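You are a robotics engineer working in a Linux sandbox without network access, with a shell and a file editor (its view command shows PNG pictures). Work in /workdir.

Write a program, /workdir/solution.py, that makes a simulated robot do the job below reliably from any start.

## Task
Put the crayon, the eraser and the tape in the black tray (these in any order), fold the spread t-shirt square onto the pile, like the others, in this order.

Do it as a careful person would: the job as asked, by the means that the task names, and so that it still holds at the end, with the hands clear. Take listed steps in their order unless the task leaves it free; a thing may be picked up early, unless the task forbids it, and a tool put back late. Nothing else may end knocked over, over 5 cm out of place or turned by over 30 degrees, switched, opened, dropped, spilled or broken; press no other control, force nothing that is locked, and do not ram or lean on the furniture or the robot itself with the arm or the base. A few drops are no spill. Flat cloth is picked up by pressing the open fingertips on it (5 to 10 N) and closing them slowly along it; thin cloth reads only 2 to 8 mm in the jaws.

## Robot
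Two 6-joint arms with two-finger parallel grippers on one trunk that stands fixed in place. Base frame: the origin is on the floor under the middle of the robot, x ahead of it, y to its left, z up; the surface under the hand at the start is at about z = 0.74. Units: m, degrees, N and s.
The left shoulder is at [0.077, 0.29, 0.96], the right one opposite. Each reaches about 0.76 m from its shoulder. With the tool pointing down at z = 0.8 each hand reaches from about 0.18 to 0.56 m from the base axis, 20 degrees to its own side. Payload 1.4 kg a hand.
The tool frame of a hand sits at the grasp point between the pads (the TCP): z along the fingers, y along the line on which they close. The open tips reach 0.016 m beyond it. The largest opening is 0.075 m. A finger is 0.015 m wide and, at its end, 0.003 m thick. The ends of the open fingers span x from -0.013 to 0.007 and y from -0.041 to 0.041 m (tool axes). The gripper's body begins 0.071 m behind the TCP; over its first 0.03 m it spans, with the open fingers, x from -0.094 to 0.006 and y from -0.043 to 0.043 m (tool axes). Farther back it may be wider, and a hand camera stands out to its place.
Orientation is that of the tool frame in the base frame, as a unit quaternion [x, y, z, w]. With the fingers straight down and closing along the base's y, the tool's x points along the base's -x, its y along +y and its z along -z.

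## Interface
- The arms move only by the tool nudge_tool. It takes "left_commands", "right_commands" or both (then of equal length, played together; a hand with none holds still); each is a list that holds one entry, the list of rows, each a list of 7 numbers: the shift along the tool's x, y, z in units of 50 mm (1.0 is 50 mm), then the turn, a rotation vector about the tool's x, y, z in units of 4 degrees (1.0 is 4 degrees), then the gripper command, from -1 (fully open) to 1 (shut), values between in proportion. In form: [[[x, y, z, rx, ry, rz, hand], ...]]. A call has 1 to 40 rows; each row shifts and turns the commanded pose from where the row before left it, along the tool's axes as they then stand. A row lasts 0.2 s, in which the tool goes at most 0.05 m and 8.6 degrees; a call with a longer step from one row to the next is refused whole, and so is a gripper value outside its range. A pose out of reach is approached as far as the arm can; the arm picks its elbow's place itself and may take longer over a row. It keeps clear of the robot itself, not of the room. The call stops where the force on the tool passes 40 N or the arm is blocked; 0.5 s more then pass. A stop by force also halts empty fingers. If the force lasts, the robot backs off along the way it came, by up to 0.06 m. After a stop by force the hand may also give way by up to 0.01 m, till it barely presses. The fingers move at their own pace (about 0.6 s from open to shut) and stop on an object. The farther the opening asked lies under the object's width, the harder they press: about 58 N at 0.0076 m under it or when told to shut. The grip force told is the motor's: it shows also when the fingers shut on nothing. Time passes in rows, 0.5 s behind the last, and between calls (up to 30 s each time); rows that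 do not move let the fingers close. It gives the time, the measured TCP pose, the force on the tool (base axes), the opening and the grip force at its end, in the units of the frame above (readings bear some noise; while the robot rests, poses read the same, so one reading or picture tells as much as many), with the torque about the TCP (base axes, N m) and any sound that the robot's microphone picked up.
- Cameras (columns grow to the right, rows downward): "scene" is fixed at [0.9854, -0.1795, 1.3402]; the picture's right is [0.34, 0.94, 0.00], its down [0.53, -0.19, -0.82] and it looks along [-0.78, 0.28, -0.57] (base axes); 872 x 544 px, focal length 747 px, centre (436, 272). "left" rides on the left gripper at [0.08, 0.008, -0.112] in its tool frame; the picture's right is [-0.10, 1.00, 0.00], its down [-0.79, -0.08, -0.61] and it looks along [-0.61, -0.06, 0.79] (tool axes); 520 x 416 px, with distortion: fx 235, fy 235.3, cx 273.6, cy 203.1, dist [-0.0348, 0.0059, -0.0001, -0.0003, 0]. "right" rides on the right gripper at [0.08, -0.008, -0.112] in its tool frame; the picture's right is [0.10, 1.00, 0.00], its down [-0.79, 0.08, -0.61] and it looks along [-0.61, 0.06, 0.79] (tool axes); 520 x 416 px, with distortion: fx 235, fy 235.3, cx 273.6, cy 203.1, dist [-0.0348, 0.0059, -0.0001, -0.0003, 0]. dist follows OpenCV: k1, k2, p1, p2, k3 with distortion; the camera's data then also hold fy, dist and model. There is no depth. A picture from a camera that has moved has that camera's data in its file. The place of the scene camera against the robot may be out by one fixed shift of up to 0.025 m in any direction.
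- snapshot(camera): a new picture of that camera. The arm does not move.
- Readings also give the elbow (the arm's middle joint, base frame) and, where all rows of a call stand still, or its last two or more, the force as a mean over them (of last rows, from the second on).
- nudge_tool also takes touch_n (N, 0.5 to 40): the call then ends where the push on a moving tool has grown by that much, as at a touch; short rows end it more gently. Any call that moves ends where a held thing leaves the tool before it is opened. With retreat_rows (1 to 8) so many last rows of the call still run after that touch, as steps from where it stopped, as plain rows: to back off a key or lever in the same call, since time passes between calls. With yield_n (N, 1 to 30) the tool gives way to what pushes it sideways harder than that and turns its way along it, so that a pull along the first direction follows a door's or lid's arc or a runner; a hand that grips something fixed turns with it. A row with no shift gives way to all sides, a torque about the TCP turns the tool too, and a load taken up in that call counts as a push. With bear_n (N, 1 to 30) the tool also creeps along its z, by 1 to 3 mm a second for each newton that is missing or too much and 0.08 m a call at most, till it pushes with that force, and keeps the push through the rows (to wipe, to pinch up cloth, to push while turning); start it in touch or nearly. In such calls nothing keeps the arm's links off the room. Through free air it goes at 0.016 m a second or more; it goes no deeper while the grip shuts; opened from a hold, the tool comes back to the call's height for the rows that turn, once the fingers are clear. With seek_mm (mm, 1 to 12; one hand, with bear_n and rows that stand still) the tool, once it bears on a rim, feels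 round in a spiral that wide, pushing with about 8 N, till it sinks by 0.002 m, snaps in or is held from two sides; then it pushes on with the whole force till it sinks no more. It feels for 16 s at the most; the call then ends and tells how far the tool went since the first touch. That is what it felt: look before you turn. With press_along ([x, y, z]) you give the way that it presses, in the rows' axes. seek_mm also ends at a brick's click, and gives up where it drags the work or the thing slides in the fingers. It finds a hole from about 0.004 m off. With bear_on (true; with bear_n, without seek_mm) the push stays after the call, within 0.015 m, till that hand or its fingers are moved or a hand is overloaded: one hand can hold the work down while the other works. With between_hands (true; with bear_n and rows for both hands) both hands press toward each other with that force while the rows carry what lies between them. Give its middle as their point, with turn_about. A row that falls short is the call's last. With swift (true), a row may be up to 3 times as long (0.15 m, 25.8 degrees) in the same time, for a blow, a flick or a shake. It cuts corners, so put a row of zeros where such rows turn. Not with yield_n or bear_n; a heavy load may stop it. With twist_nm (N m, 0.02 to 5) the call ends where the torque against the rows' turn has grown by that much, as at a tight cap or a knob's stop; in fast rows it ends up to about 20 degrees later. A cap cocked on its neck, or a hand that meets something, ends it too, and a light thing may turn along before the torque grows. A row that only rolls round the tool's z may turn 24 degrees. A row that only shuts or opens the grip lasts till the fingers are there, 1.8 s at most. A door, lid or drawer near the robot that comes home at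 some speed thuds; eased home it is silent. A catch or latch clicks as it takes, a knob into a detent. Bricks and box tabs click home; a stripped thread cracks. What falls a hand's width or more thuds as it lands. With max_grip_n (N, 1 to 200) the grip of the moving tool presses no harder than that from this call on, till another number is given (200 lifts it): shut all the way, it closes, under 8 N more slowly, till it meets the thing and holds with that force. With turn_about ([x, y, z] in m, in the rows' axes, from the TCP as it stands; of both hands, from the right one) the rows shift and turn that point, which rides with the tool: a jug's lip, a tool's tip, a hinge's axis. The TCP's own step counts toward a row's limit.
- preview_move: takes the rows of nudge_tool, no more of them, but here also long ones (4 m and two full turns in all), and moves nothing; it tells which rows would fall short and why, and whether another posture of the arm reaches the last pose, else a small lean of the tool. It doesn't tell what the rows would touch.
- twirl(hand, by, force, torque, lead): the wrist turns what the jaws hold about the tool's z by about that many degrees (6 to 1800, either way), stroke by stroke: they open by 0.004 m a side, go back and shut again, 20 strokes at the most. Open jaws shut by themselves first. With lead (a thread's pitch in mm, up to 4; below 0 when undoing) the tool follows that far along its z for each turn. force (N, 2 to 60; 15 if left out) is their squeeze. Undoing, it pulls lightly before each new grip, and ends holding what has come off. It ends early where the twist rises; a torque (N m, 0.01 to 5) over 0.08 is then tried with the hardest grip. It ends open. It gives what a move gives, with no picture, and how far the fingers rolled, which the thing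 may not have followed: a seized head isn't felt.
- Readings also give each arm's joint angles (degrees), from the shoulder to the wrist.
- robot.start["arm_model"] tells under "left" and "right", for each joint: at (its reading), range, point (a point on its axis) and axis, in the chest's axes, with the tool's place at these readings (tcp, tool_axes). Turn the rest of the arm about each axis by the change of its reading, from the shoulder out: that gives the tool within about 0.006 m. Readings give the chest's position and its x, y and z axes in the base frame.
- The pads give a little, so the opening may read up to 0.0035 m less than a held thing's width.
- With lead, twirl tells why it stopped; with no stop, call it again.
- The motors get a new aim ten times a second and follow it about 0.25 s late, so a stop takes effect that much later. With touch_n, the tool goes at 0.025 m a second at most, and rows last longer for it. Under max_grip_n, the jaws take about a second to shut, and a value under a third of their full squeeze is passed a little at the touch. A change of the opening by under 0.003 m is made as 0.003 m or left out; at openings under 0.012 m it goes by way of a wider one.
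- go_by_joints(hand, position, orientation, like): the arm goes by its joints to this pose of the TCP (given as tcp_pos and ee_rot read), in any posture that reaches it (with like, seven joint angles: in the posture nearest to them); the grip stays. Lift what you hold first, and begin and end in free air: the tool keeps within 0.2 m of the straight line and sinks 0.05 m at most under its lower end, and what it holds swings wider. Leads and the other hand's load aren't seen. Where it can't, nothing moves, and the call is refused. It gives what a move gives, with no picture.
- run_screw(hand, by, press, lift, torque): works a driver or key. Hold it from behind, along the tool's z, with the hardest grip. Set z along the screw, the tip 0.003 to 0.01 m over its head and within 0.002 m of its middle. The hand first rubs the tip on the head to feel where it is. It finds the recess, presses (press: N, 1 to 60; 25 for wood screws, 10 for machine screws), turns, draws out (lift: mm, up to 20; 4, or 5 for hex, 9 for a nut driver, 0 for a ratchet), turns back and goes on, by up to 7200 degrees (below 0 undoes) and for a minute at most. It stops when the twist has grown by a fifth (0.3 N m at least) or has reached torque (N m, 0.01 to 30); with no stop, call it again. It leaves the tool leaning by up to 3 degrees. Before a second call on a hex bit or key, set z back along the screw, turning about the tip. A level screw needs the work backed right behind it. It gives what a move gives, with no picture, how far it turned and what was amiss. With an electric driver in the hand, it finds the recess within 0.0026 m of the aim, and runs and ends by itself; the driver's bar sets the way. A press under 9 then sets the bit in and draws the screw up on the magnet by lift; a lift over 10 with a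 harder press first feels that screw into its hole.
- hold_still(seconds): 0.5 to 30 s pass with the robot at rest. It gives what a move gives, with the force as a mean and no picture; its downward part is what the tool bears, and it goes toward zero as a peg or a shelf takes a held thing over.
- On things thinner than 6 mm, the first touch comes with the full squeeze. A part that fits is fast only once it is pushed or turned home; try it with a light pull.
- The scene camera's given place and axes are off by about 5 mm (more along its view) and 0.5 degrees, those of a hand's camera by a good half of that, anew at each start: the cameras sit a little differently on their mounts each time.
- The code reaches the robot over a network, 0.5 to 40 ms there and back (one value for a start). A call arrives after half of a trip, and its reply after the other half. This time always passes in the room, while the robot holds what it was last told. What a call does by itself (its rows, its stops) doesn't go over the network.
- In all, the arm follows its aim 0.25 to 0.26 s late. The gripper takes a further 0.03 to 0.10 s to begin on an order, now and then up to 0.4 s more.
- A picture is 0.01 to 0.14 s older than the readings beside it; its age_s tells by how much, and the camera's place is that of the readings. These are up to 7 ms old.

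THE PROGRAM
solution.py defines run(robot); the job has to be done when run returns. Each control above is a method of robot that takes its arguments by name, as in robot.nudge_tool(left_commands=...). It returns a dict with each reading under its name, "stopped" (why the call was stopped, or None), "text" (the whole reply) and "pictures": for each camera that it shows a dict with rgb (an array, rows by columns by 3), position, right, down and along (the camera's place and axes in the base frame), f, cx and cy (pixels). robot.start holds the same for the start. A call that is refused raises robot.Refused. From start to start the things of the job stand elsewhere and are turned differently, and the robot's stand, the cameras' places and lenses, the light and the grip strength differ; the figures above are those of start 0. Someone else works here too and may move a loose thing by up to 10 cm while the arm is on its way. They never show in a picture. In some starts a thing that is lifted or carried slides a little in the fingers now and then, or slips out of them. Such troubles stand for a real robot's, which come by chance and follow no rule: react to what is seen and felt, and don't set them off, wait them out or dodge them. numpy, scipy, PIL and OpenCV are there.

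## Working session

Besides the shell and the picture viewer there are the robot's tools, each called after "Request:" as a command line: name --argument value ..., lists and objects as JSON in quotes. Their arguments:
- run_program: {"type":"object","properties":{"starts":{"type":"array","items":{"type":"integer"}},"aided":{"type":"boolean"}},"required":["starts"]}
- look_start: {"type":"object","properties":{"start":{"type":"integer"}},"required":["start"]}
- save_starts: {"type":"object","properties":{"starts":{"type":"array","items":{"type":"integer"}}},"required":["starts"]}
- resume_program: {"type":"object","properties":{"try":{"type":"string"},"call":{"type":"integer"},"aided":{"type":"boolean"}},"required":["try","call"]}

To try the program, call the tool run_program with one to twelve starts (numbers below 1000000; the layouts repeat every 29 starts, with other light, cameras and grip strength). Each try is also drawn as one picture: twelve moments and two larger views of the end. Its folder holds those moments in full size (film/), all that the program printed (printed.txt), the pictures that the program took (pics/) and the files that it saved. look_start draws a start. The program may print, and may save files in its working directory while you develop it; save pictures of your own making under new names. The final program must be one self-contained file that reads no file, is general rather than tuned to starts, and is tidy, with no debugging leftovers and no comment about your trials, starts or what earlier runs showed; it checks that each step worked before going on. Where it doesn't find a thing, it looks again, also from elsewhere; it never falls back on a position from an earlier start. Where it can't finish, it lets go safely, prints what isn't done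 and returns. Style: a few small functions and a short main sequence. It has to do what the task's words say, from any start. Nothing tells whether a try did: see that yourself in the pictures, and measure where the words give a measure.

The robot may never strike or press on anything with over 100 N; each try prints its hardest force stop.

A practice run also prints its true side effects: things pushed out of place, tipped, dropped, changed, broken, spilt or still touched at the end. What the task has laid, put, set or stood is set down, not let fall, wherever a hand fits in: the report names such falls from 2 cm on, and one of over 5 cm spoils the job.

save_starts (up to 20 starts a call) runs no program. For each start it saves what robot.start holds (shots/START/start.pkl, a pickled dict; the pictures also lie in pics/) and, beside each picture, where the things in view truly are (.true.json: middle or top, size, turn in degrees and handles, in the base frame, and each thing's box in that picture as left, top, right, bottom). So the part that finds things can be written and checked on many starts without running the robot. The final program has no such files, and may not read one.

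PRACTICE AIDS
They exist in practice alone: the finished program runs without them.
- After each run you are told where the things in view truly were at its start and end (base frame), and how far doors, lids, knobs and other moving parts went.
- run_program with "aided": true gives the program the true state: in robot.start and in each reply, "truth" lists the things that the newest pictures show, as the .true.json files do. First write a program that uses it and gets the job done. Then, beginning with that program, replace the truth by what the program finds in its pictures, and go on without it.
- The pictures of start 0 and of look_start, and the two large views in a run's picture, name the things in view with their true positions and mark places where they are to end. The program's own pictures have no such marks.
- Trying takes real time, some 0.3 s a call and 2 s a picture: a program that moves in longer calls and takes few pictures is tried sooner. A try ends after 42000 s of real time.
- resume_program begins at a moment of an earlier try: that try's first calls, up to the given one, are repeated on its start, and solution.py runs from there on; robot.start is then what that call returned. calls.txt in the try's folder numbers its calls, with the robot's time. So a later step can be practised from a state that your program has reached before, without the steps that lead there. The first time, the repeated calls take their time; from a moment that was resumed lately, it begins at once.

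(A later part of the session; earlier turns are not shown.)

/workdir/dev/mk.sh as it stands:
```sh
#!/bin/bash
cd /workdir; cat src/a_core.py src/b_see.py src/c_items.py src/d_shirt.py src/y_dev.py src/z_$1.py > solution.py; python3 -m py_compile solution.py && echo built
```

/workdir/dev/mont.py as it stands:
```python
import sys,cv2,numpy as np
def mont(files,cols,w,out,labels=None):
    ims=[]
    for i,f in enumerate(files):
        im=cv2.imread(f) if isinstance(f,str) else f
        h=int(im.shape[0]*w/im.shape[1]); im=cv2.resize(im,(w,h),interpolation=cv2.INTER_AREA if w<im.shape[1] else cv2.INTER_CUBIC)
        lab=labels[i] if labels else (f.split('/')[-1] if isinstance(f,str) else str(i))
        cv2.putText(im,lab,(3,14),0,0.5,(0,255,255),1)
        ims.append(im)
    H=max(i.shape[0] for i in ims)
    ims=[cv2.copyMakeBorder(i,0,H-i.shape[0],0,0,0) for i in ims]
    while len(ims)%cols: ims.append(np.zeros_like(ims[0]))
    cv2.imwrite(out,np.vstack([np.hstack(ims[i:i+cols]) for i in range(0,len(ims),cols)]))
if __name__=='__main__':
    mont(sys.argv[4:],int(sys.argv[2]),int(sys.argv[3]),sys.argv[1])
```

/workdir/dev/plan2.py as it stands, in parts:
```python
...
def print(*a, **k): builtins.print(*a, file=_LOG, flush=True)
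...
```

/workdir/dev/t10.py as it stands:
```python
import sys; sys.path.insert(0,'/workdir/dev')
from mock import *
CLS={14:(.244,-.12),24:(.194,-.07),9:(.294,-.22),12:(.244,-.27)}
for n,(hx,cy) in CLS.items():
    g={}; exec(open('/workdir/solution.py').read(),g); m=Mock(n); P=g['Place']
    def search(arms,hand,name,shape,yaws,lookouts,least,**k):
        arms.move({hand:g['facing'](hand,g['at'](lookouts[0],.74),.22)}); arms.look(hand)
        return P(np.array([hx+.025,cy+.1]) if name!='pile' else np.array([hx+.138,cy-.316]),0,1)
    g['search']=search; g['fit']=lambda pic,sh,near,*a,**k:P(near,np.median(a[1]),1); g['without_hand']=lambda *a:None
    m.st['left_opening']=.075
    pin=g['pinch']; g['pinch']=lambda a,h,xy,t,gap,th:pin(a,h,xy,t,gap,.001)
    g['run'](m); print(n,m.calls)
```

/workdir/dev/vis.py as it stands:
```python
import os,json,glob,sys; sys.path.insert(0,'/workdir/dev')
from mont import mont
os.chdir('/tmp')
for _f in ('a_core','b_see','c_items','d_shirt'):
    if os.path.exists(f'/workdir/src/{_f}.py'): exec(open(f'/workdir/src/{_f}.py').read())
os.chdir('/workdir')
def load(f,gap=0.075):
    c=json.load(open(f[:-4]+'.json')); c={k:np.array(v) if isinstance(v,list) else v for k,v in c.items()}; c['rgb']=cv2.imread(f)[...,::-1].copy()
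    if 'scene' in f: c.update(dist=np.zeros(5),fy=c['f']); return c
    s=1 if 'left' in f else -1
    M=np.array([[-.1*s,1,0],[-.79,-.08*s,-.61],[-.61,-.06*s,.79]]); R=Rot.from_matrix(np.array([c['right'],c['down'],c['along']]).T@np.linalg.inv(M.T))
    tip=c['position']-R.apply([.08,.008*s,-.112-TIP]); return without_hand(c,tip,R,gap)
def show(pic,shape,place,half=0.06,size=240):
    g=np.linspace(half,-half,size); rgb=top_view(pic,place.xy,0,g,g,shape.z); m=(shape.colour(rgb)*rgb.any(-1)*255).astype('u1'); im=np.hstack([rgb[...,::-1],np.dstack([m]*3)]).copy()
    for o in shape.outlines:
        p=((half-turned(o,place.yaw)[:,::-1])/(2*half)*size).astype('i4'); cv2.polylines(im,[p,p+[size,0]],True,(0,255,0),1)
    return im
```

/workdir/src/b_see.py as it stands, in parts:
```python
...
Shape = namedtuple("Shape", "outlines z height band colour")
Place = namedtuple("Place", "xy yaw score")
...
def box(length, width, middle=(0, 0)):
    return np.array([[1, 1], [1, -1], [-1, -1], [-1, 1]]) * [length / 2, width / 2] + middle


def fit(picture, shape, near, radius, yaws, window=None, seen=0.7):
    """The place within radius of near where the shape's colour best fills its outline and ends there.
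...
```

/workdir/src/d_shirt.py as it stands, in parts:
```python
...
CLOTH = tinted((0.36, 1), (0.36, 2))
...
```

```bash
cd /workdir; for s in 2 3 14 20 24 27; do echo == $s; grep -E "^(search|home in|edge)|NOTE" runs/016_start$s/log.txt | sed 's/Place(xy=array//g; s/score=//g; s/yaw=//g' | sed -E 's/([0-9]\.[0-9]{3})[0-9]+/\1/g' | cut -c1-150; done
```

```text
== 2
search t-shirt [0.24 0.  ] ([ 0.266, -0.068]), 0.0, 0.913)
home in hem ([ 0.266, -0.068]), 0.0, 0.913) ([ 0.272, -0.07 ]), -1.0, 0.952)
home in shoulder ([ 0.628, -0.058]), -1.0, 0) ([ 0.624, -0.040]), -5.0, 0.904)
search pile [ 0.332 -0.48 ] ([ 0.39, -0.49]), -9.0, 0.435)
search pile [ 0.372 -0.58 ] ([ 0.372, -0.492]), 6.0, 0.436)
search pile [ 0.372 -0.38 ] ([ 0.362, -0.486]), -9.0, 0.492)
== 3
search t-shirt [0.24 0.  ] ([0.262, 0.018]), 0.0, 0.943)
home in hem ([0.262, 0.018]), 0.0, 0.943) ([0.266, 0.022]), 0.0, 0.962)
home in shoulder ([0.629 , 0.038]), 0.0, 0) ([0.669 , 0.060]), -5.0, 0.880)
home in shoulder ([0.669 , 0.060]), -5.0, 0.880) ([0.715 , 0.070]), -15.0, 0.693)
home in shoulder ([0.715 , 0.070]), -15.0, 0.693) ([0.681 , 0.042]), -14.0, 0.679)
home in shoulder ([0.681 , 0.042]), -14.0, 0.679) ([0.709 , 0.086]), -15.0, 0.630)
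== 14
search t-shirt [0.24 0.  ] ([ 0.272, -0.026]), 0.0, 0.927)
home in hem ([ 0.272, -0.026]), 0.0, 0.927) ([ 0.276, -0.024]), -1.0, 0.960)
home in shoulder ([ 0.628, -0.011]), -1.0, 0) ([0.630, 0.008]), 2.0, 0.903)
search pile [ 0.336 -0.434] ([ 0.394, -0.436]), -6.0, 0.419)
search pile [ 0.376 -0.534] ([ 0.37 , -0.448]), 3.0, 0.409)
search pile [ 0.376 -0.334] ([ 0.372, -0.432]), -3.0, 0.478)
== 20
search t-shirt [0.24 0.  ] ([ 0.22 , -0.028]), 3.0, 0.948)
home in hem ([ 0.22 , -0.028]), 3.0, 0.948) ([ 0.216, -0.028]), 2.0, 0.979)
home in shoulder ([ 0.628, -0.011]), 2.0, 0) ([ 0.626, -0.025]), -2.0, 0.903)
search pile [ 0.276 -0.438] ([ 0.328, -0.444]), -6.0, 0.443)
search pile [ 0.316 -0.538] ([ 0.306, -0.448]), 0.0, 0.429)
search pile [ 0.316 -0.338] ([ 0.306, -0.452]), -3.0, 0.558)
home in pile ([ 0.306, -0.452]), -3.0, 0.558) ([ 0.316, -0.422]), -4.0, 0.674)
home in pile ([ 0.316, -0.422]), -4.0, 0.674) ([ 0.316, -0.426]), -4.0, 0.614)
home in pile ([ 0.316 , -0.307]), 0, 0) ([ 0.326 , -0.325]), 1.0, 0.606)
edge left [0.434 0.058] ([0.394, 0.058]), -6.150, 0.901)
edge right [ 0.413 -0.140] ([ 0.381, -0.172]), -6.150, 0.972)
== 24
search t-shirt [0.24 0.  ] ([0.218, 0.03 ]), 0.0, 0.958)
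home in hem ([0.218, 0.03 ]), 0.0, 0.958) ([0.232, 0.028]), 1.0, 0.962)
home in shoulder ([0.628, 0.041]), 1.0, 0) ([0.606, 0.041]), -1.0, 0.876)
search pile [ 0.292 -0.382] ([ 0.314, -0.39 ]), 0.0, 0.511)
home in pile ([ 0.314, -0.39 ]), 0.0, 0.511) ([ 0.328, -0.378]), -4.0, 0.654)
   NOTE the right forearm leant on something, up to 10 N
home in pile ([ 0.328 , -0.307]), 0, 0) ([ 0.332 , -0.317]), 2.0, 0.687)
edge left [0.434 0.058] ([0.440, 0.058]), -6.150, 0.986)
edge right [ 0.413 -0.140] ([ 0.389, -0.160]), -6.150, 0.966)
home in pile ([ 0.332 , -0.317]), 2.0, 0.687) ([ 0.292 , -0.299]), 0.0, 0.640)
home in pile ([ 0.292 , -0.299]), 0.0, 0.640) ([ 0.302 , -0.303]), 1.0, 0.678)
home in pile ([ 0.302, -0.378]), 0, 0) ([ 0.298, -0.348]), -2.0, 0.695)
home in pile ([ 0.298, -0.348]), -2.0, 0.695) ([ 0.298, -0.352]), -1.0, 0.728)
== 27
search t-shirt [0.24 0.  ] ([ 0.314, -0.038]), 3.0, 0.954)
home in hem ([ 0.314, -0.038]), 3.0, 0.954) ([ 0.318, -0.034]), 3.0, 0.960)
home in shoulder ([0.628, 0.02  ]), 3.0, 0) ([0.622, 0.026 ]), -1.0, 0.898)
search pile [ 0.378 -0.444] ([ 0.438, -0.432]), -6.0, 0.428)
search pile [ 0.418 -0.544] ([ 0.408, -0.438]), 6.0, 0.378)
search pile [ 0.418 -0.344] ([ 0.41 , -0.434]), -6.0, 0.516)
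home in pile ([ 0.41 , -0.434]), -6.0, 0.516) ([ 0.44 , -0.426]), -5.0, 0.644)
home in pile ([ 0.44 , -0.426]), -5.0, 0.644) ([ 0.436, -0.428]), -2.0, 0.692)
   NOTE the right forearm leant on something, up to 6 N
home in pile ([ 0.436 , -0.307]), 0, 0) ([ 0.438 , -0.307]), 2.0, 0.651)
edge left [0.512 0.058] ([0.528, 0.052]), -6.150, 0.956)
edge right [ 0.491 -0.140] ([ 0.461, -0.162]), -6.150, 0.967)
home in pile ([ 0.438 , -0.307]), 2.0, 0.651) ([ 0.438 , -0.285]), 2.0, 0.553)
home in pile ([ 0.438, -0.428]), 0, 0) ([ 0.434, -0.392]), -7.0, 0.546)
home in pile ([ 0.434, -0.392]), -7.0, 0.546) ([ 0.432, -0.398]), -6.0, 0.681)
```

View /workdir/runs/016_start27/film.png

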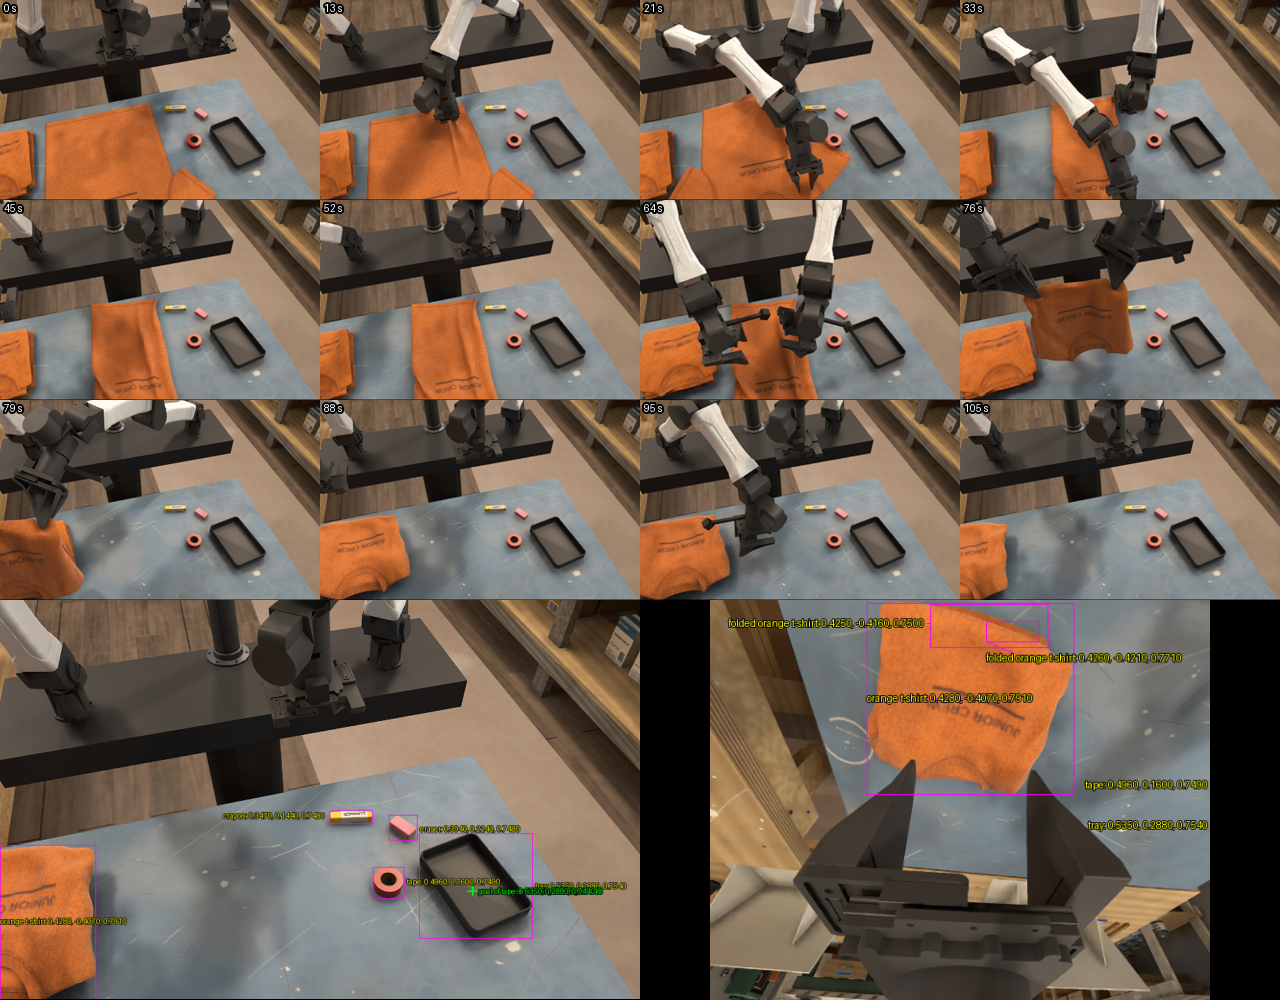

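```bash
cd /workdir; cat > dev/lg.sh <<'E'
#!/bin/bash
# lg.sh run start from_t to_t
awk -v a=$3 -v b=$4 '{ if (match($0,/^ t=[0-9.]+/)) t=substr($0,4,RLENGTH-3)+0; if (t>=a && t<=b) print }' /workdir/runs/$1_start$2/log.txt | sed "s/Place(xy=array//g; s/score=//g; s/yaw=//g; s/max_grip_n,bear_n,press_along/B/; s/ w=[0-9]*//; s/'own_corners.*'neck'/neck/; s/'name': //; s/  */ /g" | sed -E 's/([0-9]\.[0-9]{4})[0-9]+/\1/g' | cut -c1-${5:-200}
E
chmod +x dev/lg.sh; dev/lg.sh 016 27 38 110 230; echo; dev/lg.sh 016 20 62 110 | grep " B"
```

```text
 t=39.3 r n=13 tip=[ 0.3802 -0.4421 0.9663] err=[2.2 1.9 6.3] F=[-3.3, 1.5, -2.4] op=0.0749 gf=0.1 
search pile [ 0.378 -0.444] ([ 0.438, -0.432]), -6.0, 0.4280)
 t=41.7 r n=3 tip=[ 0.3896 -0.5434 0.9588] err=[-5.4 0.6 -0. ] F=[-4.9, 4.0, -1.8] op=0.0749 gf=0.1 
search pile [ 0.418 -0.544] ([ 0.408, -0.438]), 6.0, 0.3786)
 t=44.5 r n=5 tip=[ 0.42 -0.345 0.9564] err=[ 2. -1. -3.6] F=[-3.6, 1.0, -1.6] op=0.0749 gf=0.1 
search pile [ 0.418 -0.344] ([ 0.41 , -0.434]), -6.0, 0.5166)
 TRUTH strip {'orange t-shirt', 'centre': [0.523, -0.047, 0.747], 'corners': [[0.681, -0.186, 0.752], [0.739, 0.052, 0.744], [0.293, 0.091, 0.759], [0.253, -0.141, 0.75]], 'top_z': 0.769, 'lies_open': 0.59, 'neck': [0.741, -0.059,
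 TRUTH strip {'folded orange t-shirt', 'centre': [0.432, -0.436, 0.771], 'size': [0.215, 0.244, 0.021], 'yaw': -89.0, 'tilt': 0, 'foot_top_z': [0.761, 0.781]}
 TRUTH strip {'folded orange t-shirt', 'centre': [0.429, -0.433, 0.75], 'size': [0.215, 0.244, 0.021], 'yaw': -91.0, 'tilt': 0, 'foot_top_z': [0.738, 0.762]}
 t=48.8 r n=12 tip=[ 0.4004 -0.5692 0.8323] err=[ 4.5 -1.4 1.3] F=[-5.0, 4.2, -0.9] op=0.0749 gf=0.0 
home in pile ([ 0.41 , -0.434]), -6.0, 0.5166) ([ 0.44 , -0.426]), -5.0, 0.6441)
 t=50.8 r n=1 tip=[ 0.4323 -0.5639 0.8318] err=[ 4. -3.9 0.8] F=[-5.3, 4.1, 0.4] op=0.0749 gf=0.2 
home in pile ([ 0.44 , -0.426]), -5.0, 0.6441) ([ 0.436, -0.428]), -2.0, 0.6923)
 t=53.5 r n=5 tip=[ 0.4276 -0.5757 0.7533] err=[-3.2 1.7 1.3] F=[-4.1, 4.4, 0.6] op=0.0749 gf=0.0 
 t=55.8 r n=9 tip=[ 0.4353 -0.4452 0.7532] err=[-0.7 1.8 -1.8] F=[-3.4, 1.9, 0.8] op=0.0749 gf=0.0 
 NOTE the right forearm leant on something, up to 6 N
 t=56.7 r n=2 tip=[ 0.4327 -0.4423 0.8274] err=[-3.3 -0.3 -3.6] F=[2.1, -1.0, -1.0] op=0.0749 gf=0.0 
home in pile ([ 0.436 , -0.3075]), 0, 0) ([ 0.438 , -0.3075]), 2.0, 0.6517)
 TRUTH pushed {'orange t-shirt', 'centre': [0.523, -0.047, 0.747], 'corners': [[0.681, -0.186, 0.752], [0.739, 0.052, 0.744], [0.293, 0.091, 0.759], [0.253, -0.141, 0.75]], 'top_z': 0.769, 'lies_open': 0.59, 'neck': [0.741, -0.059
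 TRUTH pushed {'folded orange t-shirt', 'centre': [0.432, -0.317, 0.771], 'size': [0.215, 0.244, 0.021], 'yaw': -85.0, 'tilt': 0, 'foot_top_z': [0.761, 0.781]}
 TRUTH pushed {'folded orange t-shirt', 'centre': [0.433, -0.313, 0.75], 'size': [0.215, 0.244, 0.021], 'yaw': -87.0, 'tilt': 0, 'foot_top_z': [0.738, 0.762]}
 t=61.6 l n=15 tip=[0.5089 0.0373 0.7987] err=[-0.9 3.8 -1.3] F=[1.8, -1.8, 1.5] op=0.0749 gf=0.1 
 t=61.6 r n=15 tip=[ 0.4933 -0.1152 0.7982] err=[-0.4 0.5 -1.8] F=[-0.1, -0.5, 2.3] op=0.0749 gf=0.1 
edge left [0.5125 0.0584] ([0.5285, 0.0524]), -6.1506, 0.9567)
edge right [ 0.4911 -0.1405] ([ 0.4611, -0.1625]), -6.1506, 0.9675)
 t=65.2 l n=5 tip=[0.5078 0.0282 0.7508] err=[-1.2 1.9 7.8] F=[3.4, 1.8, 15.6] op=0.06 gf=0.1 
 t=68.5 l n=5 tip=[0.5096 0.0242 0.7524] err=[ 1.8 -4. 1.6] F=[3.0, -1.2, 8.4] op=0.0065 gf=49.2 B
 t=70.0 r n=5 tip=[ 0.4913 -0.1343 0.7468] err=[-0.1 3.2 3.8] F=[-1.9, -2.7, 9.9] op=0.06 gf=0.1 
 t=74.0 r n=5 tip=[ 0.4914 -0.1317 0.7471] err=[0.1 2.6 0.2] F=[1.1, -0.9, 10.0] op=0.0053 gf=37.8 B
 t=76.5 l n=10 tip=[0.5062 0.0282 1.0474] err=[-3.1 -1.1 -8.6] F=[-2.1, 1.0, -2.6] op=0.0065 gf=48.7 
 t=76.5 r n=10 tip=[ 0.4949 -0.1423 1.0428] err=[ 3.9 -1.7 -13.2] F=[2.7, 0.4, -1.4] op=0.0049 gf=38.1 
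 TRUTH drape {'orange t-shirt', 'centre': [0.504, -0.051, 0.943], 'corners': [[0.531, -0.184, 0.872], [0.56, 0.064, 0.84], [0.48, 0.066, 0.839], [0.438, -0.152, 0.834]], 'top_z': 1.064, 'lies_open': 0.1, 'neck': [0.517, -0.047, 0.
 TRUTH drape {'folded orange t-shirt', 'centre': [0.432, -0.317, 0.771], 'size': [0.215, 0.244, 0.021], 'yaw': -85.0, 'tilt': 0, 'foot_top_z': [0.761, 0.781]}
 TRUTH drape {'folded orange t-shirt', 'centre': [0.433, -0.313, 0.75], 'size': [0.215, 0.244, 0.021], 'yaw': -87.0, 'tilt': 0, 'foot_top_z': [0.738, 0.762]}
 t=78.8 l n=9 tip=[ 0.5564 -0.2191 1.0638] err=[ 3.4 -1.1 7.8] F=[-1.6, 2.5, 0.0] op=0.0061 gf=46.9 
 t=78.8 r n=9 tip=[ 0.5547 -0.3872 1.0586] err=[-4.2 1.5 2.6] F=[-3.1, 2.4, -1.0] op=0.0049 gf=37.4 
 TRUTH drape {'orange t-shirt', 'centre': [0.569, -0.307, 0.951], 'corners': [[0.521, -0.427, 0.849], [0.626, -0.439, 0.905], [0.605, -0.185, 0.841], [0.53, -0.205, 0.849]], 'top_z': 1.067, 'lies_open': 0.13, 'neck': [0.593, -0.32
 TRUTH drape {'folded orange t-shirt', 'centre': [0.432, -0.317, 0.771], 'size': [0.215, 0.244, 0.021], 'yaw': -85.0, 'tilt': 0, 'foot_top_z': [0.761, 0.781]}
 TRUTH drape {'folded orange t-shirt', 'centre': [0.433, -0.313, 0.75], 'size': [0.215, 0.244, 0.021], 'yaw': -87.0, 'tilt': 0, 'foot_top_z': [0.738, 0.762]}
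 t=82.6 l n=16 tip=[ 0.3313 -0.2264 0.8009] err=[ 3.2 -0.5 -0.1] F=[0.3, 2.1, 2.2] op=0.0061 gf=46.3 
 t=82.6 r n=16 tip=[ 0.3376 -0.3941 0.8087] err=[3.6 2.5 7.7] F=[0.9, 1.0, 1.9] op=0.0049 gf=36.3 
 TRUTH drape {'orange t-shirt', 'centre': [0.432, -0.302, 0.792], 'corners': [[0.336, -0.426, 0.81], [0.529, -0.429, 0.799], [0.541, -0.175, 0.776], [0.331, -0.196, 0.802]], 'top_z': 0.822, 'lies_open': 0.33, 'neck': [0.557, -0.30
 TRUTH drape {'folded orange t-shirt', 'centre': [0.432, -0.317, 0.771], 'size': [0.215, 0.244, 0.021], 'yaw': -85.0, 'tilt': 0, 'foot_top_z': [0.761, 0.781]}
 TRUTH drape {'folded orange t-shirt', 'centre': [0.433, -0.313, 0.75], 'size': [0.215, 0.244, 0.021], 'yaw': -87.0, 'tilt': 0, 'foot_top_z': [0.738, 0.762]}
 t=83.6 l n=1 tip=[ 0.3306 -0.2265 0.7997] err=[ 2.5 -0.6 -1.3] F=[-1.4, 3.1, 1.1] op=0.0281 gf=0.1 
 t=83.6 r n=1 tip=[ 0.3367 -0.3935 0.8083] err=[-1. 0.6 -0.4] F=[-0.6, 2.2, 1.3] op=0.0277 gf=0.0 
 t=84.7 l n=3 tip=[ 0.3096 -0.202 0.8513] err=[ 0.5 -0.1 -5.5] F=[1.6, -4.3, -1.7] op=0.0281 gf=0.0 
 t=84.7 r n=3 tip=[ 0.312 -0.41 0.8641] err=[-4.6 -1.4 -5.4] F=[-0.5, 0.2, -2.1] op=0.0277 gf=0.1 
 t=88.1 l n=14 tip=[0.294 0.079 0.9529] err=[1. 4. 2.9] F=[3.5, -1.7, -0.1] op=0.0749 gf=0.1 
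 t=88.1 r n=14 tip=[ 0.3864 -0.3083 0.9917] err=[ 1.5 -0.8 2.1] F=[-1.8, 0.4, -1.2] op=0.0745 gf=0.1 
 TRUTH laid {'orange t-shirt', 'centre': [0.432, -0.302, 0.791], 'corners': [[0.328, -0.423, 0.809], [0.53, -0.429, 0.798], [0.542, -0.176, 0.775], [0.325, -0.198, 0.786]], 'top_z': 0.822, 'lies_open': 0.34, 'neck': [0.556, -0.3, 
 TRUTH laid {'folded orange t-shirt', 'centre': [0.432, -0.317, 0.771], 'size': [0.215, 0.244, 0.021], 'yaw': -85.0, 'tilt': 0, 'foot_top_z': [0.761, 0.781]}
 TRUTH laid {'folded orange t-shirt', 'centre': [0.433, -0.313, 0.75], 'size': [0.215, 0.244, 0.021], 'yaw': -87.0, 'tilt': 0, 'foot_top_z': [0.738, 0.762]}
 t=92.2 r n=12 tip=[ 0.4346 -0.1749 0.8337] err=[ 1.3 -1.8 2.7] F=[-2.5, -0.9, 0.3] op=0.0745 gf=0.0 
home in pile ([ 0.438 , -0.3075]), 2.0, 0.6517) ([ 0.438 , -0.2855]), 2.0, 0.5536)
 t=94.9 r n=5 tip=[ 0.4342 -0.1361 0.7552] err=[1.4 0. 3.2] F=[-1.3, -2.4, 1.2] op=0.0745 gf=0.0 
 t=97.4 r n=10 tip=[ 0.4397 -0.289 0.756 ] err=[ 1.7 -0.5 1. ] F=[-3.0, -1.1, 0.4] op=0.0745 gf=0.0 
 t=98.5 r n=2 tip=[ 0.4389 -0.2947 0.8326] err=[ 0.9 -1.2 1.6] F=[1.0, 1.2, -1.6] op=0.0745 gf=0.0 
home in pile ([ 0.438, -0.428]), 0, 0) ([ 0.434, -0.392]), -7.0, 0.5466)
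 t=100.4 r n=1 tip=[ 0.4528 -0.26 0.8346] err=[ 2.4 -1.5 3.6] F=[-4.9, -1.2, -0.3] op=0.0745 gf=0.0 
home in pile ([ 0.434, -0.392]), -7.0, 0.5466) ([ 0.432, -0.398]), -6.0, 0.6810)
 t=104.3 r n=11 tip=[ 0.3806 -0.3997 0.9915] err=[ 1.7 -1.7 1.9] F=[-1.5, 0.1, -2.2] op=0.0745 gf=0.0 
 TRUTH end {'orange t-shirt', 'centre': [0.428, -0.407, 0.791], 'corners': [[0.51, -0.544, 0.797], [0.551, -0.295, 0.774], [0.337, -0.289, 0.792], [0.31, -0.512, 0.809]], 'top_z': 0.822, 'lies_open': 0.34, 'neck': [0.553, -0.419, 
 TRUTH end {'folded orange t-shirt', 'centre': [0.426, -0.421, 0.771], 'size': [0.215, 0.244, 0.021], 'yaw': -92.0, 'tilt': 0, 'foot_top_z': [0.761, 0.781]}
 TRUTH end {'folded orange t-shirt', 'centre': [0.425, -0.416, 0.75], 'size': [0.215, 0.244, 0.021], 'yaw': -93.0, 'tilt': 0, 'foot_top_z': [0.738, 0.762]}

 t=70.0 l n=5 tip=[0.4296 0.0221 0.75 ] err=[ 0.4 -4.2 0.5] F=[-3.2, 1.9, 7.4] op=0.0057 gf=33.9 B
 t=74.9 r n=5 tip=[ 0.4104 -0.142 0.7425] err=[-1.9 5.6 -0.5] F=[0.3, -2.2, 10.7] op=0.0034 gf=58.8 B
 t=81.8 r n=5 tip=[ 0.4069 -0.1482 0.7419] err=[ 3.9 3.5 -0.6] F=[-2.2, -1.1, 10.0] op=0.0038 gf=36.8 B
 t=89.4 r n=5 tip=[ 0.4037 -0.1484 0.741 ] err=[ 1.8 4.6 -0.4] F=[-1.8, -1.8, 15.3] op=0.0038 gf=36.3 B
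```

```bash
cd /workdir; ls runs/016_start27/pics/*.png | xargs -n1 basename | tr '\n' ' '; python3 dev/mont.py dev/m1.png 5 384 $(ls runs/016_start27/pics/*_right.png runs/016_start27/pics/*_left.png | sort | tail -n +5 | head -15)
```

```text
000_left.png 000_right.png 000_scene.png 005_left.png 008_left.png 013_scene.png 016_right.png 031_right.png 034_right.png 038_right.png 039_scene.png 042_right.png 046_right.png 052_right.png 053_scene.png 056_left.png 059_right.png 067_scene.png 069_scene.png 071_scene.png 077_right.png 078_scene.png 081_right.png 087_right.png 091_right.png 094_right.png 095_right.png 
```

View /workdir/dev/m1.png

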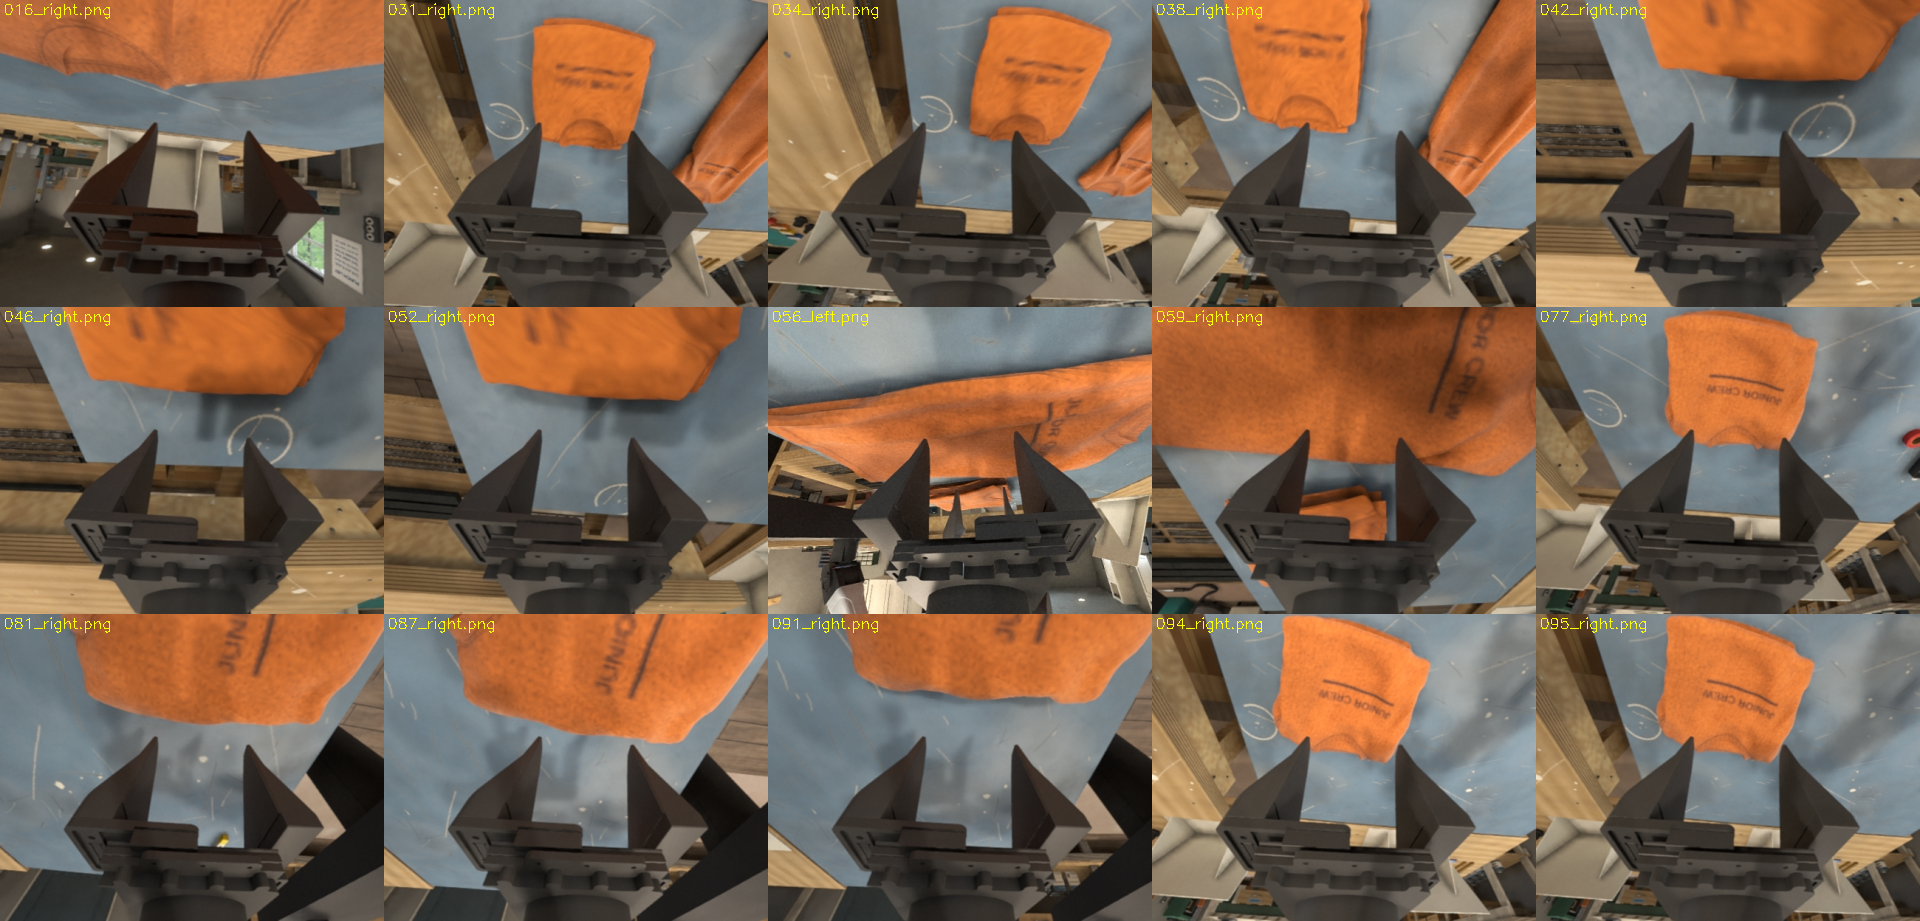

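```bash
cd /workdir; cat > dev/t9.py <<'E'
exec(open('/workdir/dev/vis.py').read())
ims=[];lab=[]
for s,n,xy in ((27,'031',(.432,-.436)),(27,'046',(.432,-.436)),(27,'052',(.432,-.317)),(27,'077',(.432,-.317)),(24,None,(.332,-.386)),(20,None,(.332,-.436))):
    fs=sorted(glob.glob(f'runs/016_start{s}/pics/*_right.png'))
    if n: fs=[f for f in fs if n in f.split('/')[-1]]
    else: fs=fs[2:9]
    for f in fs:
        pic=load(f); out=[]
        for z,size in ((.772,(.244,.215)),(.776,(.236,.21)),(.776,(.226,.205))):
            sh=Shape([box(*size)],z,0,.015,CLOTH); p=fit(pic,sh,np.array(xy),.06,range(-10,11),None,.3); out.append(f'{(p.xy-xy)*1000} {p.yaw} {p.score:.2f}')
        print(s,f[-13:],np.round(pic['position'],2),out)
        if n: sh=Shape([box(.244,.215)],.776,0,.015,CLOTH); ims.append(show(pic,sh,fit(pic,sh,np.array(xy),.06,range(-10,11),None,.3),.17,400)[:,:400]); lab.append(n)
mont(ims,4,400,'dev/m1.png',lab)
E
python3 dev/t9.py; dev/lg.sh 016 24 30 60 150 | grep -v "orange t-shirt', 'centre': \[0.4"
```

```text
27 031_right.png [ 0.3  -0.45  1.09] ['[-8. -4.] 5.0 0.49', '[-12.  -2.] 5.0 0.57', '[-12.   0.] -1.0 0.75']
27 046_right.png [ 0.43 -0.48  0.96] ['[-6.  8.] -4.0 0.68', '[0. 6.] -4.0 0.71', '[2. 2.] -2.0 0.80']
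27 052_right.png [ 0.42 -0.36  0.95] ['[-8.  8.] -1.0 0.68', '[-2.  6.] 0.0 0.68', '[2. 4.] 2.0 0.78']
27 077_right.png [ 0.3  -0.32  1.11] ['[-4. 36.] 2.0 0.54', '[-6. 38.] 1.0 0.52', '[-4. 40.] 2.0 0.44']
24 031_right.png [ 0.22 -0.39  1.08] ['[-8. -4.] 5.0 0.51', '[-10.  -4.] 5.0 0.60', '[-10.   0.] -1.0 0.77']
24 035_right.png [ 0.31 -0.44  0.96] ['[-10.   6.] -4.0 0.70', '[-8.  4.] -4.0 0.72', '[0. 0.] -2.0 0.78']
24 041_right.png [ 0.32 -0.36  0.95] ['[ 0. 60.] 10.0 0.46', '[-4. 60.] -5.0 0.52', '[ 2. 60.] -1.0 0.69']
24 048_right.png [ 0.42 -0.06  0.94] ['[0. 0.] 0 0.00', '[0. 0.] 0 0.00', '[0. 0.] 0 0.00']
24 066_right.png [ 0.21 -0.33  1.12] ['[-8. 58.] 0.0 0.54', '[-12.  54.] 0.0 0.52', '[-14.  52.] -1.0 0.43']
24 070_right.png [ 0.33 -0.27  0.96] ['[-46.  60.] -10.0 0.27', '[-48.  60.] -10.0 0.24', '[-52.  60.] -10.0 0.20']
24 074_right.png [ 0.3  -0.25  0.96] ['[-40.  60.] -10.0 0.32', '[-42.  60.] -10.0 0.29', '[-46.  60.] -10.0 0.26']
20 031_right.png [ 0.2  -0.45  1.09] ['[-14.  -8.] -10.0 0.46', '[-20. -12.] 5.0 0.55', '[-22.  -8.] -1.0 0.73']
20 034_right.png [ 0.23 -0.54  1.08] ['[-30.  -8.] 4.0 0.53', '[-28.  -8.] 5.0 0.59', '[-16.  -4.] -3.0 0.69']
20 038_right.png [ 0.23 -0.35  1.09] ['[-26. -14.] -1.0 0.75', '[-24. -14.] 1.0 0.83', '[-20. -12.] 0.0 0.82']
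20 042_right.png [ 0.29 -0.51  0.96] ['[-20.  10.] -5.0 0.70', '[-20.   8.] -4.0 0.72', '[-16.   6.] -4.0 0.75']
20 046_right.png [ 0.3  -0.48  0.96] ['[-22.   8.] -3.0 0.66', '[-20.   6.] -4.0 0.66', '[-10.   4.] -2.0 0.74']
20 052_right.png [ 0.31 -0.36  0.96] ['[ 24. -18.] 6.0 0.42', '[ 22. -16.] 6.0 0.42', '[ 12. -14.] 7.0 0.45']
20 059_right.png [ 0.42 -0.06  0.94] ['[0. 0.] 0 0.00', '[0. 0.] 0 0.00', '[0. 0.] 0 0.00']
 t=30.8 l n=13 tip=[0.218 0.0688 0.7573] err=[ 3. -6.2 -1.7] F=[0.4, -0.1, 2.4] op=0.0032 gf=34.2 
 t=30.8 r n=13 tip=[0.6329 0.0318 0.7575] err=[ 0.3 1.8 -1.5] F=[3.3, 2.9, -1.9] op=0.0031 gf=36.5 
 t=32.5 l n=1 tip=[0.2171 0.0699 0.7571] err=[-0.8 1. -0.2] F=[-0.1, -0.4, 1.0] op=0.0282 gf=0.1 
 t=32.5 r n=1 tip=[0.6315 0.0321 0.7555] err=[-1.1 2.1 -3.5] F=[1.5, 0.5, -0.6] op=0.0281 gf=0.1 
 t=33.7 l n=3 tip=[0.2214 0.0913 0.8193] err=[-5.8 3.4 -1.9] F=[0.4, -1.5, -2.4] op=0.0282 gf=0.0 
 t=33.7 r n=3 tip=[0.6054 0.034 0.8137] err=[ 2.9 0.7 -1.5] F=[-2.6, -2.2, -0.8] op=0.0281 gf=0.1 
 t=35.1 l n=4 tip=[0.2174 0.0746 0.9509] err=[ 2.4 -0.4 0.9] F=[-1.1, 1.4, -0.6] op=0.075 gf=0.0 
 t=38.0 r n=12 tip=[ 0.297 -0.38 0.9582] err=[ 5. 2. -1.8] F=[1.4, -0.8, -0.3] op=0.075 gf=0.0 
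search pile [ 0.292 -0.382] ([ 0.314, -0.39 ]), 0.0, 0.5116)
 TRUTH strip {'folded orange t-shirt', 'centre': [0.332, -0.386, 0.771], 'size': [0.215, 0.244, 0.021], 'yaw': -89.0, 'tilt': 0, 'foot_top_z': [0.761,
 TRUTH strip {'folded orange t-shirt', 'centre': [0.329, -0.383, 0.75], 'size': [0.215, 0.244, 0.021], 'yaw': -91.0, 'tilt': 0, 'foot_top_z': [0.738, 
 t=42.1 r n=11 tip=[ 0.3139 -0.5214 0.8354] err=[-0.1 3.1 4.4] F=[-2.9, 2.9, 0.1] op=0.075 gf=0.0 
home in pile ([ 0.314, -0.39 ]), 0.0, 0.5116) ([ 0.328, -0.378]), -4.0, 0.6549)
 t=44.8 r n=5 tip=[ 0.3174 -0.5316 0.752 ] err=[-0.1 -4.4 -0. ] F=[-0.7, 0.9, 1.5] op=0.075 gf=0.1 
 t=46.7 r n=7 tip=[ 0.3268 -0.4514 0.7535] err=[-1.2 -4.4 -1.5] F=[-1.5, 2.4, -0.1] op=0.075 gf=0.1 
 NOTE the right forearm leant on something, up to 10 N
 t=47.6 r n=2 tip=[ 0.3289 -0.4439 0.8275] err=[ 0.9 -1.9 -3.5] F=[0.3, -0.4, -2.0] op=0.075 gf=0.2 
home in pile ([ 0.328 , -0.3075]), 0, 0) ([ 0.332 , -0.3175]), 2.0, 0.6878)
 TRUTH pushed {'folded orange t-shirt', 'centre': [0.332, -0.323, 0.771], 'size': [0.215, 0.244, 0.021], 'yaw': -84.0, 'tilt': 0, 'foot_top_z': [0.761
 TRUTH pushed {'folded orange t-shirt', 'centre': [0.332, -0.318, 0.75], 'size': [0.215, 0.244, 0.021], 'yaw': -86.0, 'tilt': 0, 'foot_top_z': [0.738,
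 t=52.5 l n=15 tip=[0.4312 0.0321 0.8036] err=[-0.6 -1.4 3.6] F=[-0.2, 0.2, 2.2] op=0.075 gf=0.1 
 t=52.5 r n=15 tip=[ 0.4141 -0.1201 0.7994] err=[-1.6 -4.5 -0.6] F=[-2.9, -0.7, 1.3] op=0.075 gf=0.1 
edge left [0.4345 0.0584] ([0.4405, 0.0584]), -6.1506, 0.9860)
edge right [ 0.4131 -0.1405] ([ 0.3891, -0.1605]), -6.1506, 0.9669)
 t=56.0 l n=5 tip=[0.4319 0.0291 0.7501] err=[ 0.3 -2.1 7.1] F=[-2.0, 2.4, 9.0] op=0.06 gf=0.2 
 t=59.1 l n=5 tip=[0.4346 0.0247 0.7496] err=[ 2.7 -4.4 -0.6] F=[0.4, 0.5, 8.0] op=0.0066 gf=40.1 B
```

View /workdir/dev/m1.png

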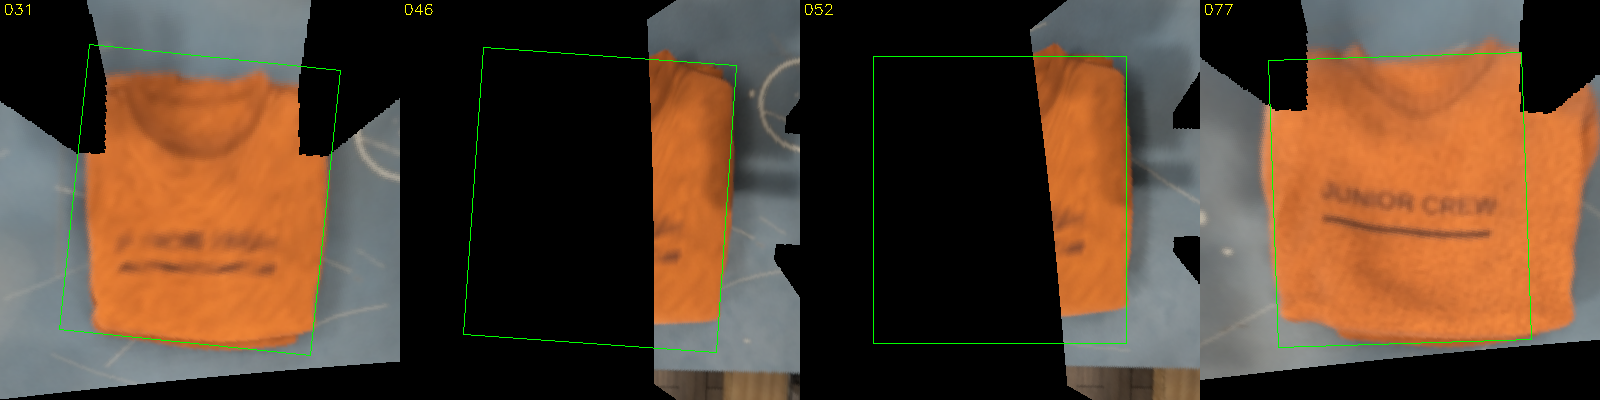

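```bash
cd /workdir; ls runs/016_start24/film runs/016_start20/pics | tr '\n' ' '; python3 dev/mont.py dev/m1.png 4 480 runs/016_start24/film/*0[4-9]*.png runs/016_start20/pics/053_scene.png runs/016_start20/pics/059_right.png runs/016_start20/pics/056_left.png runs/016_start24/pics/066_right.png runs/016_start3/pics/016_right.png $(ls runs/016_start3/pics/*right.png | tail -1); grep -h "TRUTH strip.*'orange" runs/016_start{20,24}/log.txt | cut -c1-200;  grep -h "TRUTH laid.*'orange" runs/016_start24/log.txt | cut -c1-200
```

```text
runs/016_start20/pics: 000_left.json 000_left.png 000_right.json 000_right.png 000_scene.json 000_scene.png 005_left.json 005_left.png 008_left.json 008_left.png 013_scene.json 013_scene.png 016_right.json 016_right.png 031_right.json 031_right.png 034_right.json 034_right.png 038_right.json 038_right.png 039_scene.json 039_scene.png 042_right.json 042_right.png 046_right.json 046_right.png 052_right.json 052_right.png 053_scene.json 053_scene.png 056_left.json 056_left.png 059_right.json 059_right.png  runs/016_start24/film: 00_0s.png 01_12s.png 02_20s.png 03_31s.png 04_39s.png 05_49s.png 06_61s.png 07_66s.png 08_73s.png 09_79s.png 10_90s.png 11_96s.png    TRUTH strip {'name': 'orange t-shirt', 'centre': [0.441, -0.046, 0.747], 'corners': [[0.608, -0.177, 0.753], [0.664, 0.035, 0.746], [0.202, 0.089, 0.742], [0.173, -0.134, 0.753]], 'top_z': 0.772, '
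   TRUTH strip {'name': 'orange t-shirt', 'centre': [0.431, -0.047, 0.746], 'corners': [[0.603, -0.175, 0.75], [0.65, 0.039, 0.752], [0.189, 0.085, 0.755], [0.163, -0.134, 0.742]], 'top_z': 0.77, 'lie
   TRUTH laid {'name': 'orange t-shirt', 'centre': [0.315, -0.311, 0.792], 'corners': [[0.214, -0.427, 0.805], [0.421, -0.423, 0.785], [0.438, -0.209, 0.786], [0.21, -0.204, 0.791]], 'top_z': 0.833, '
```

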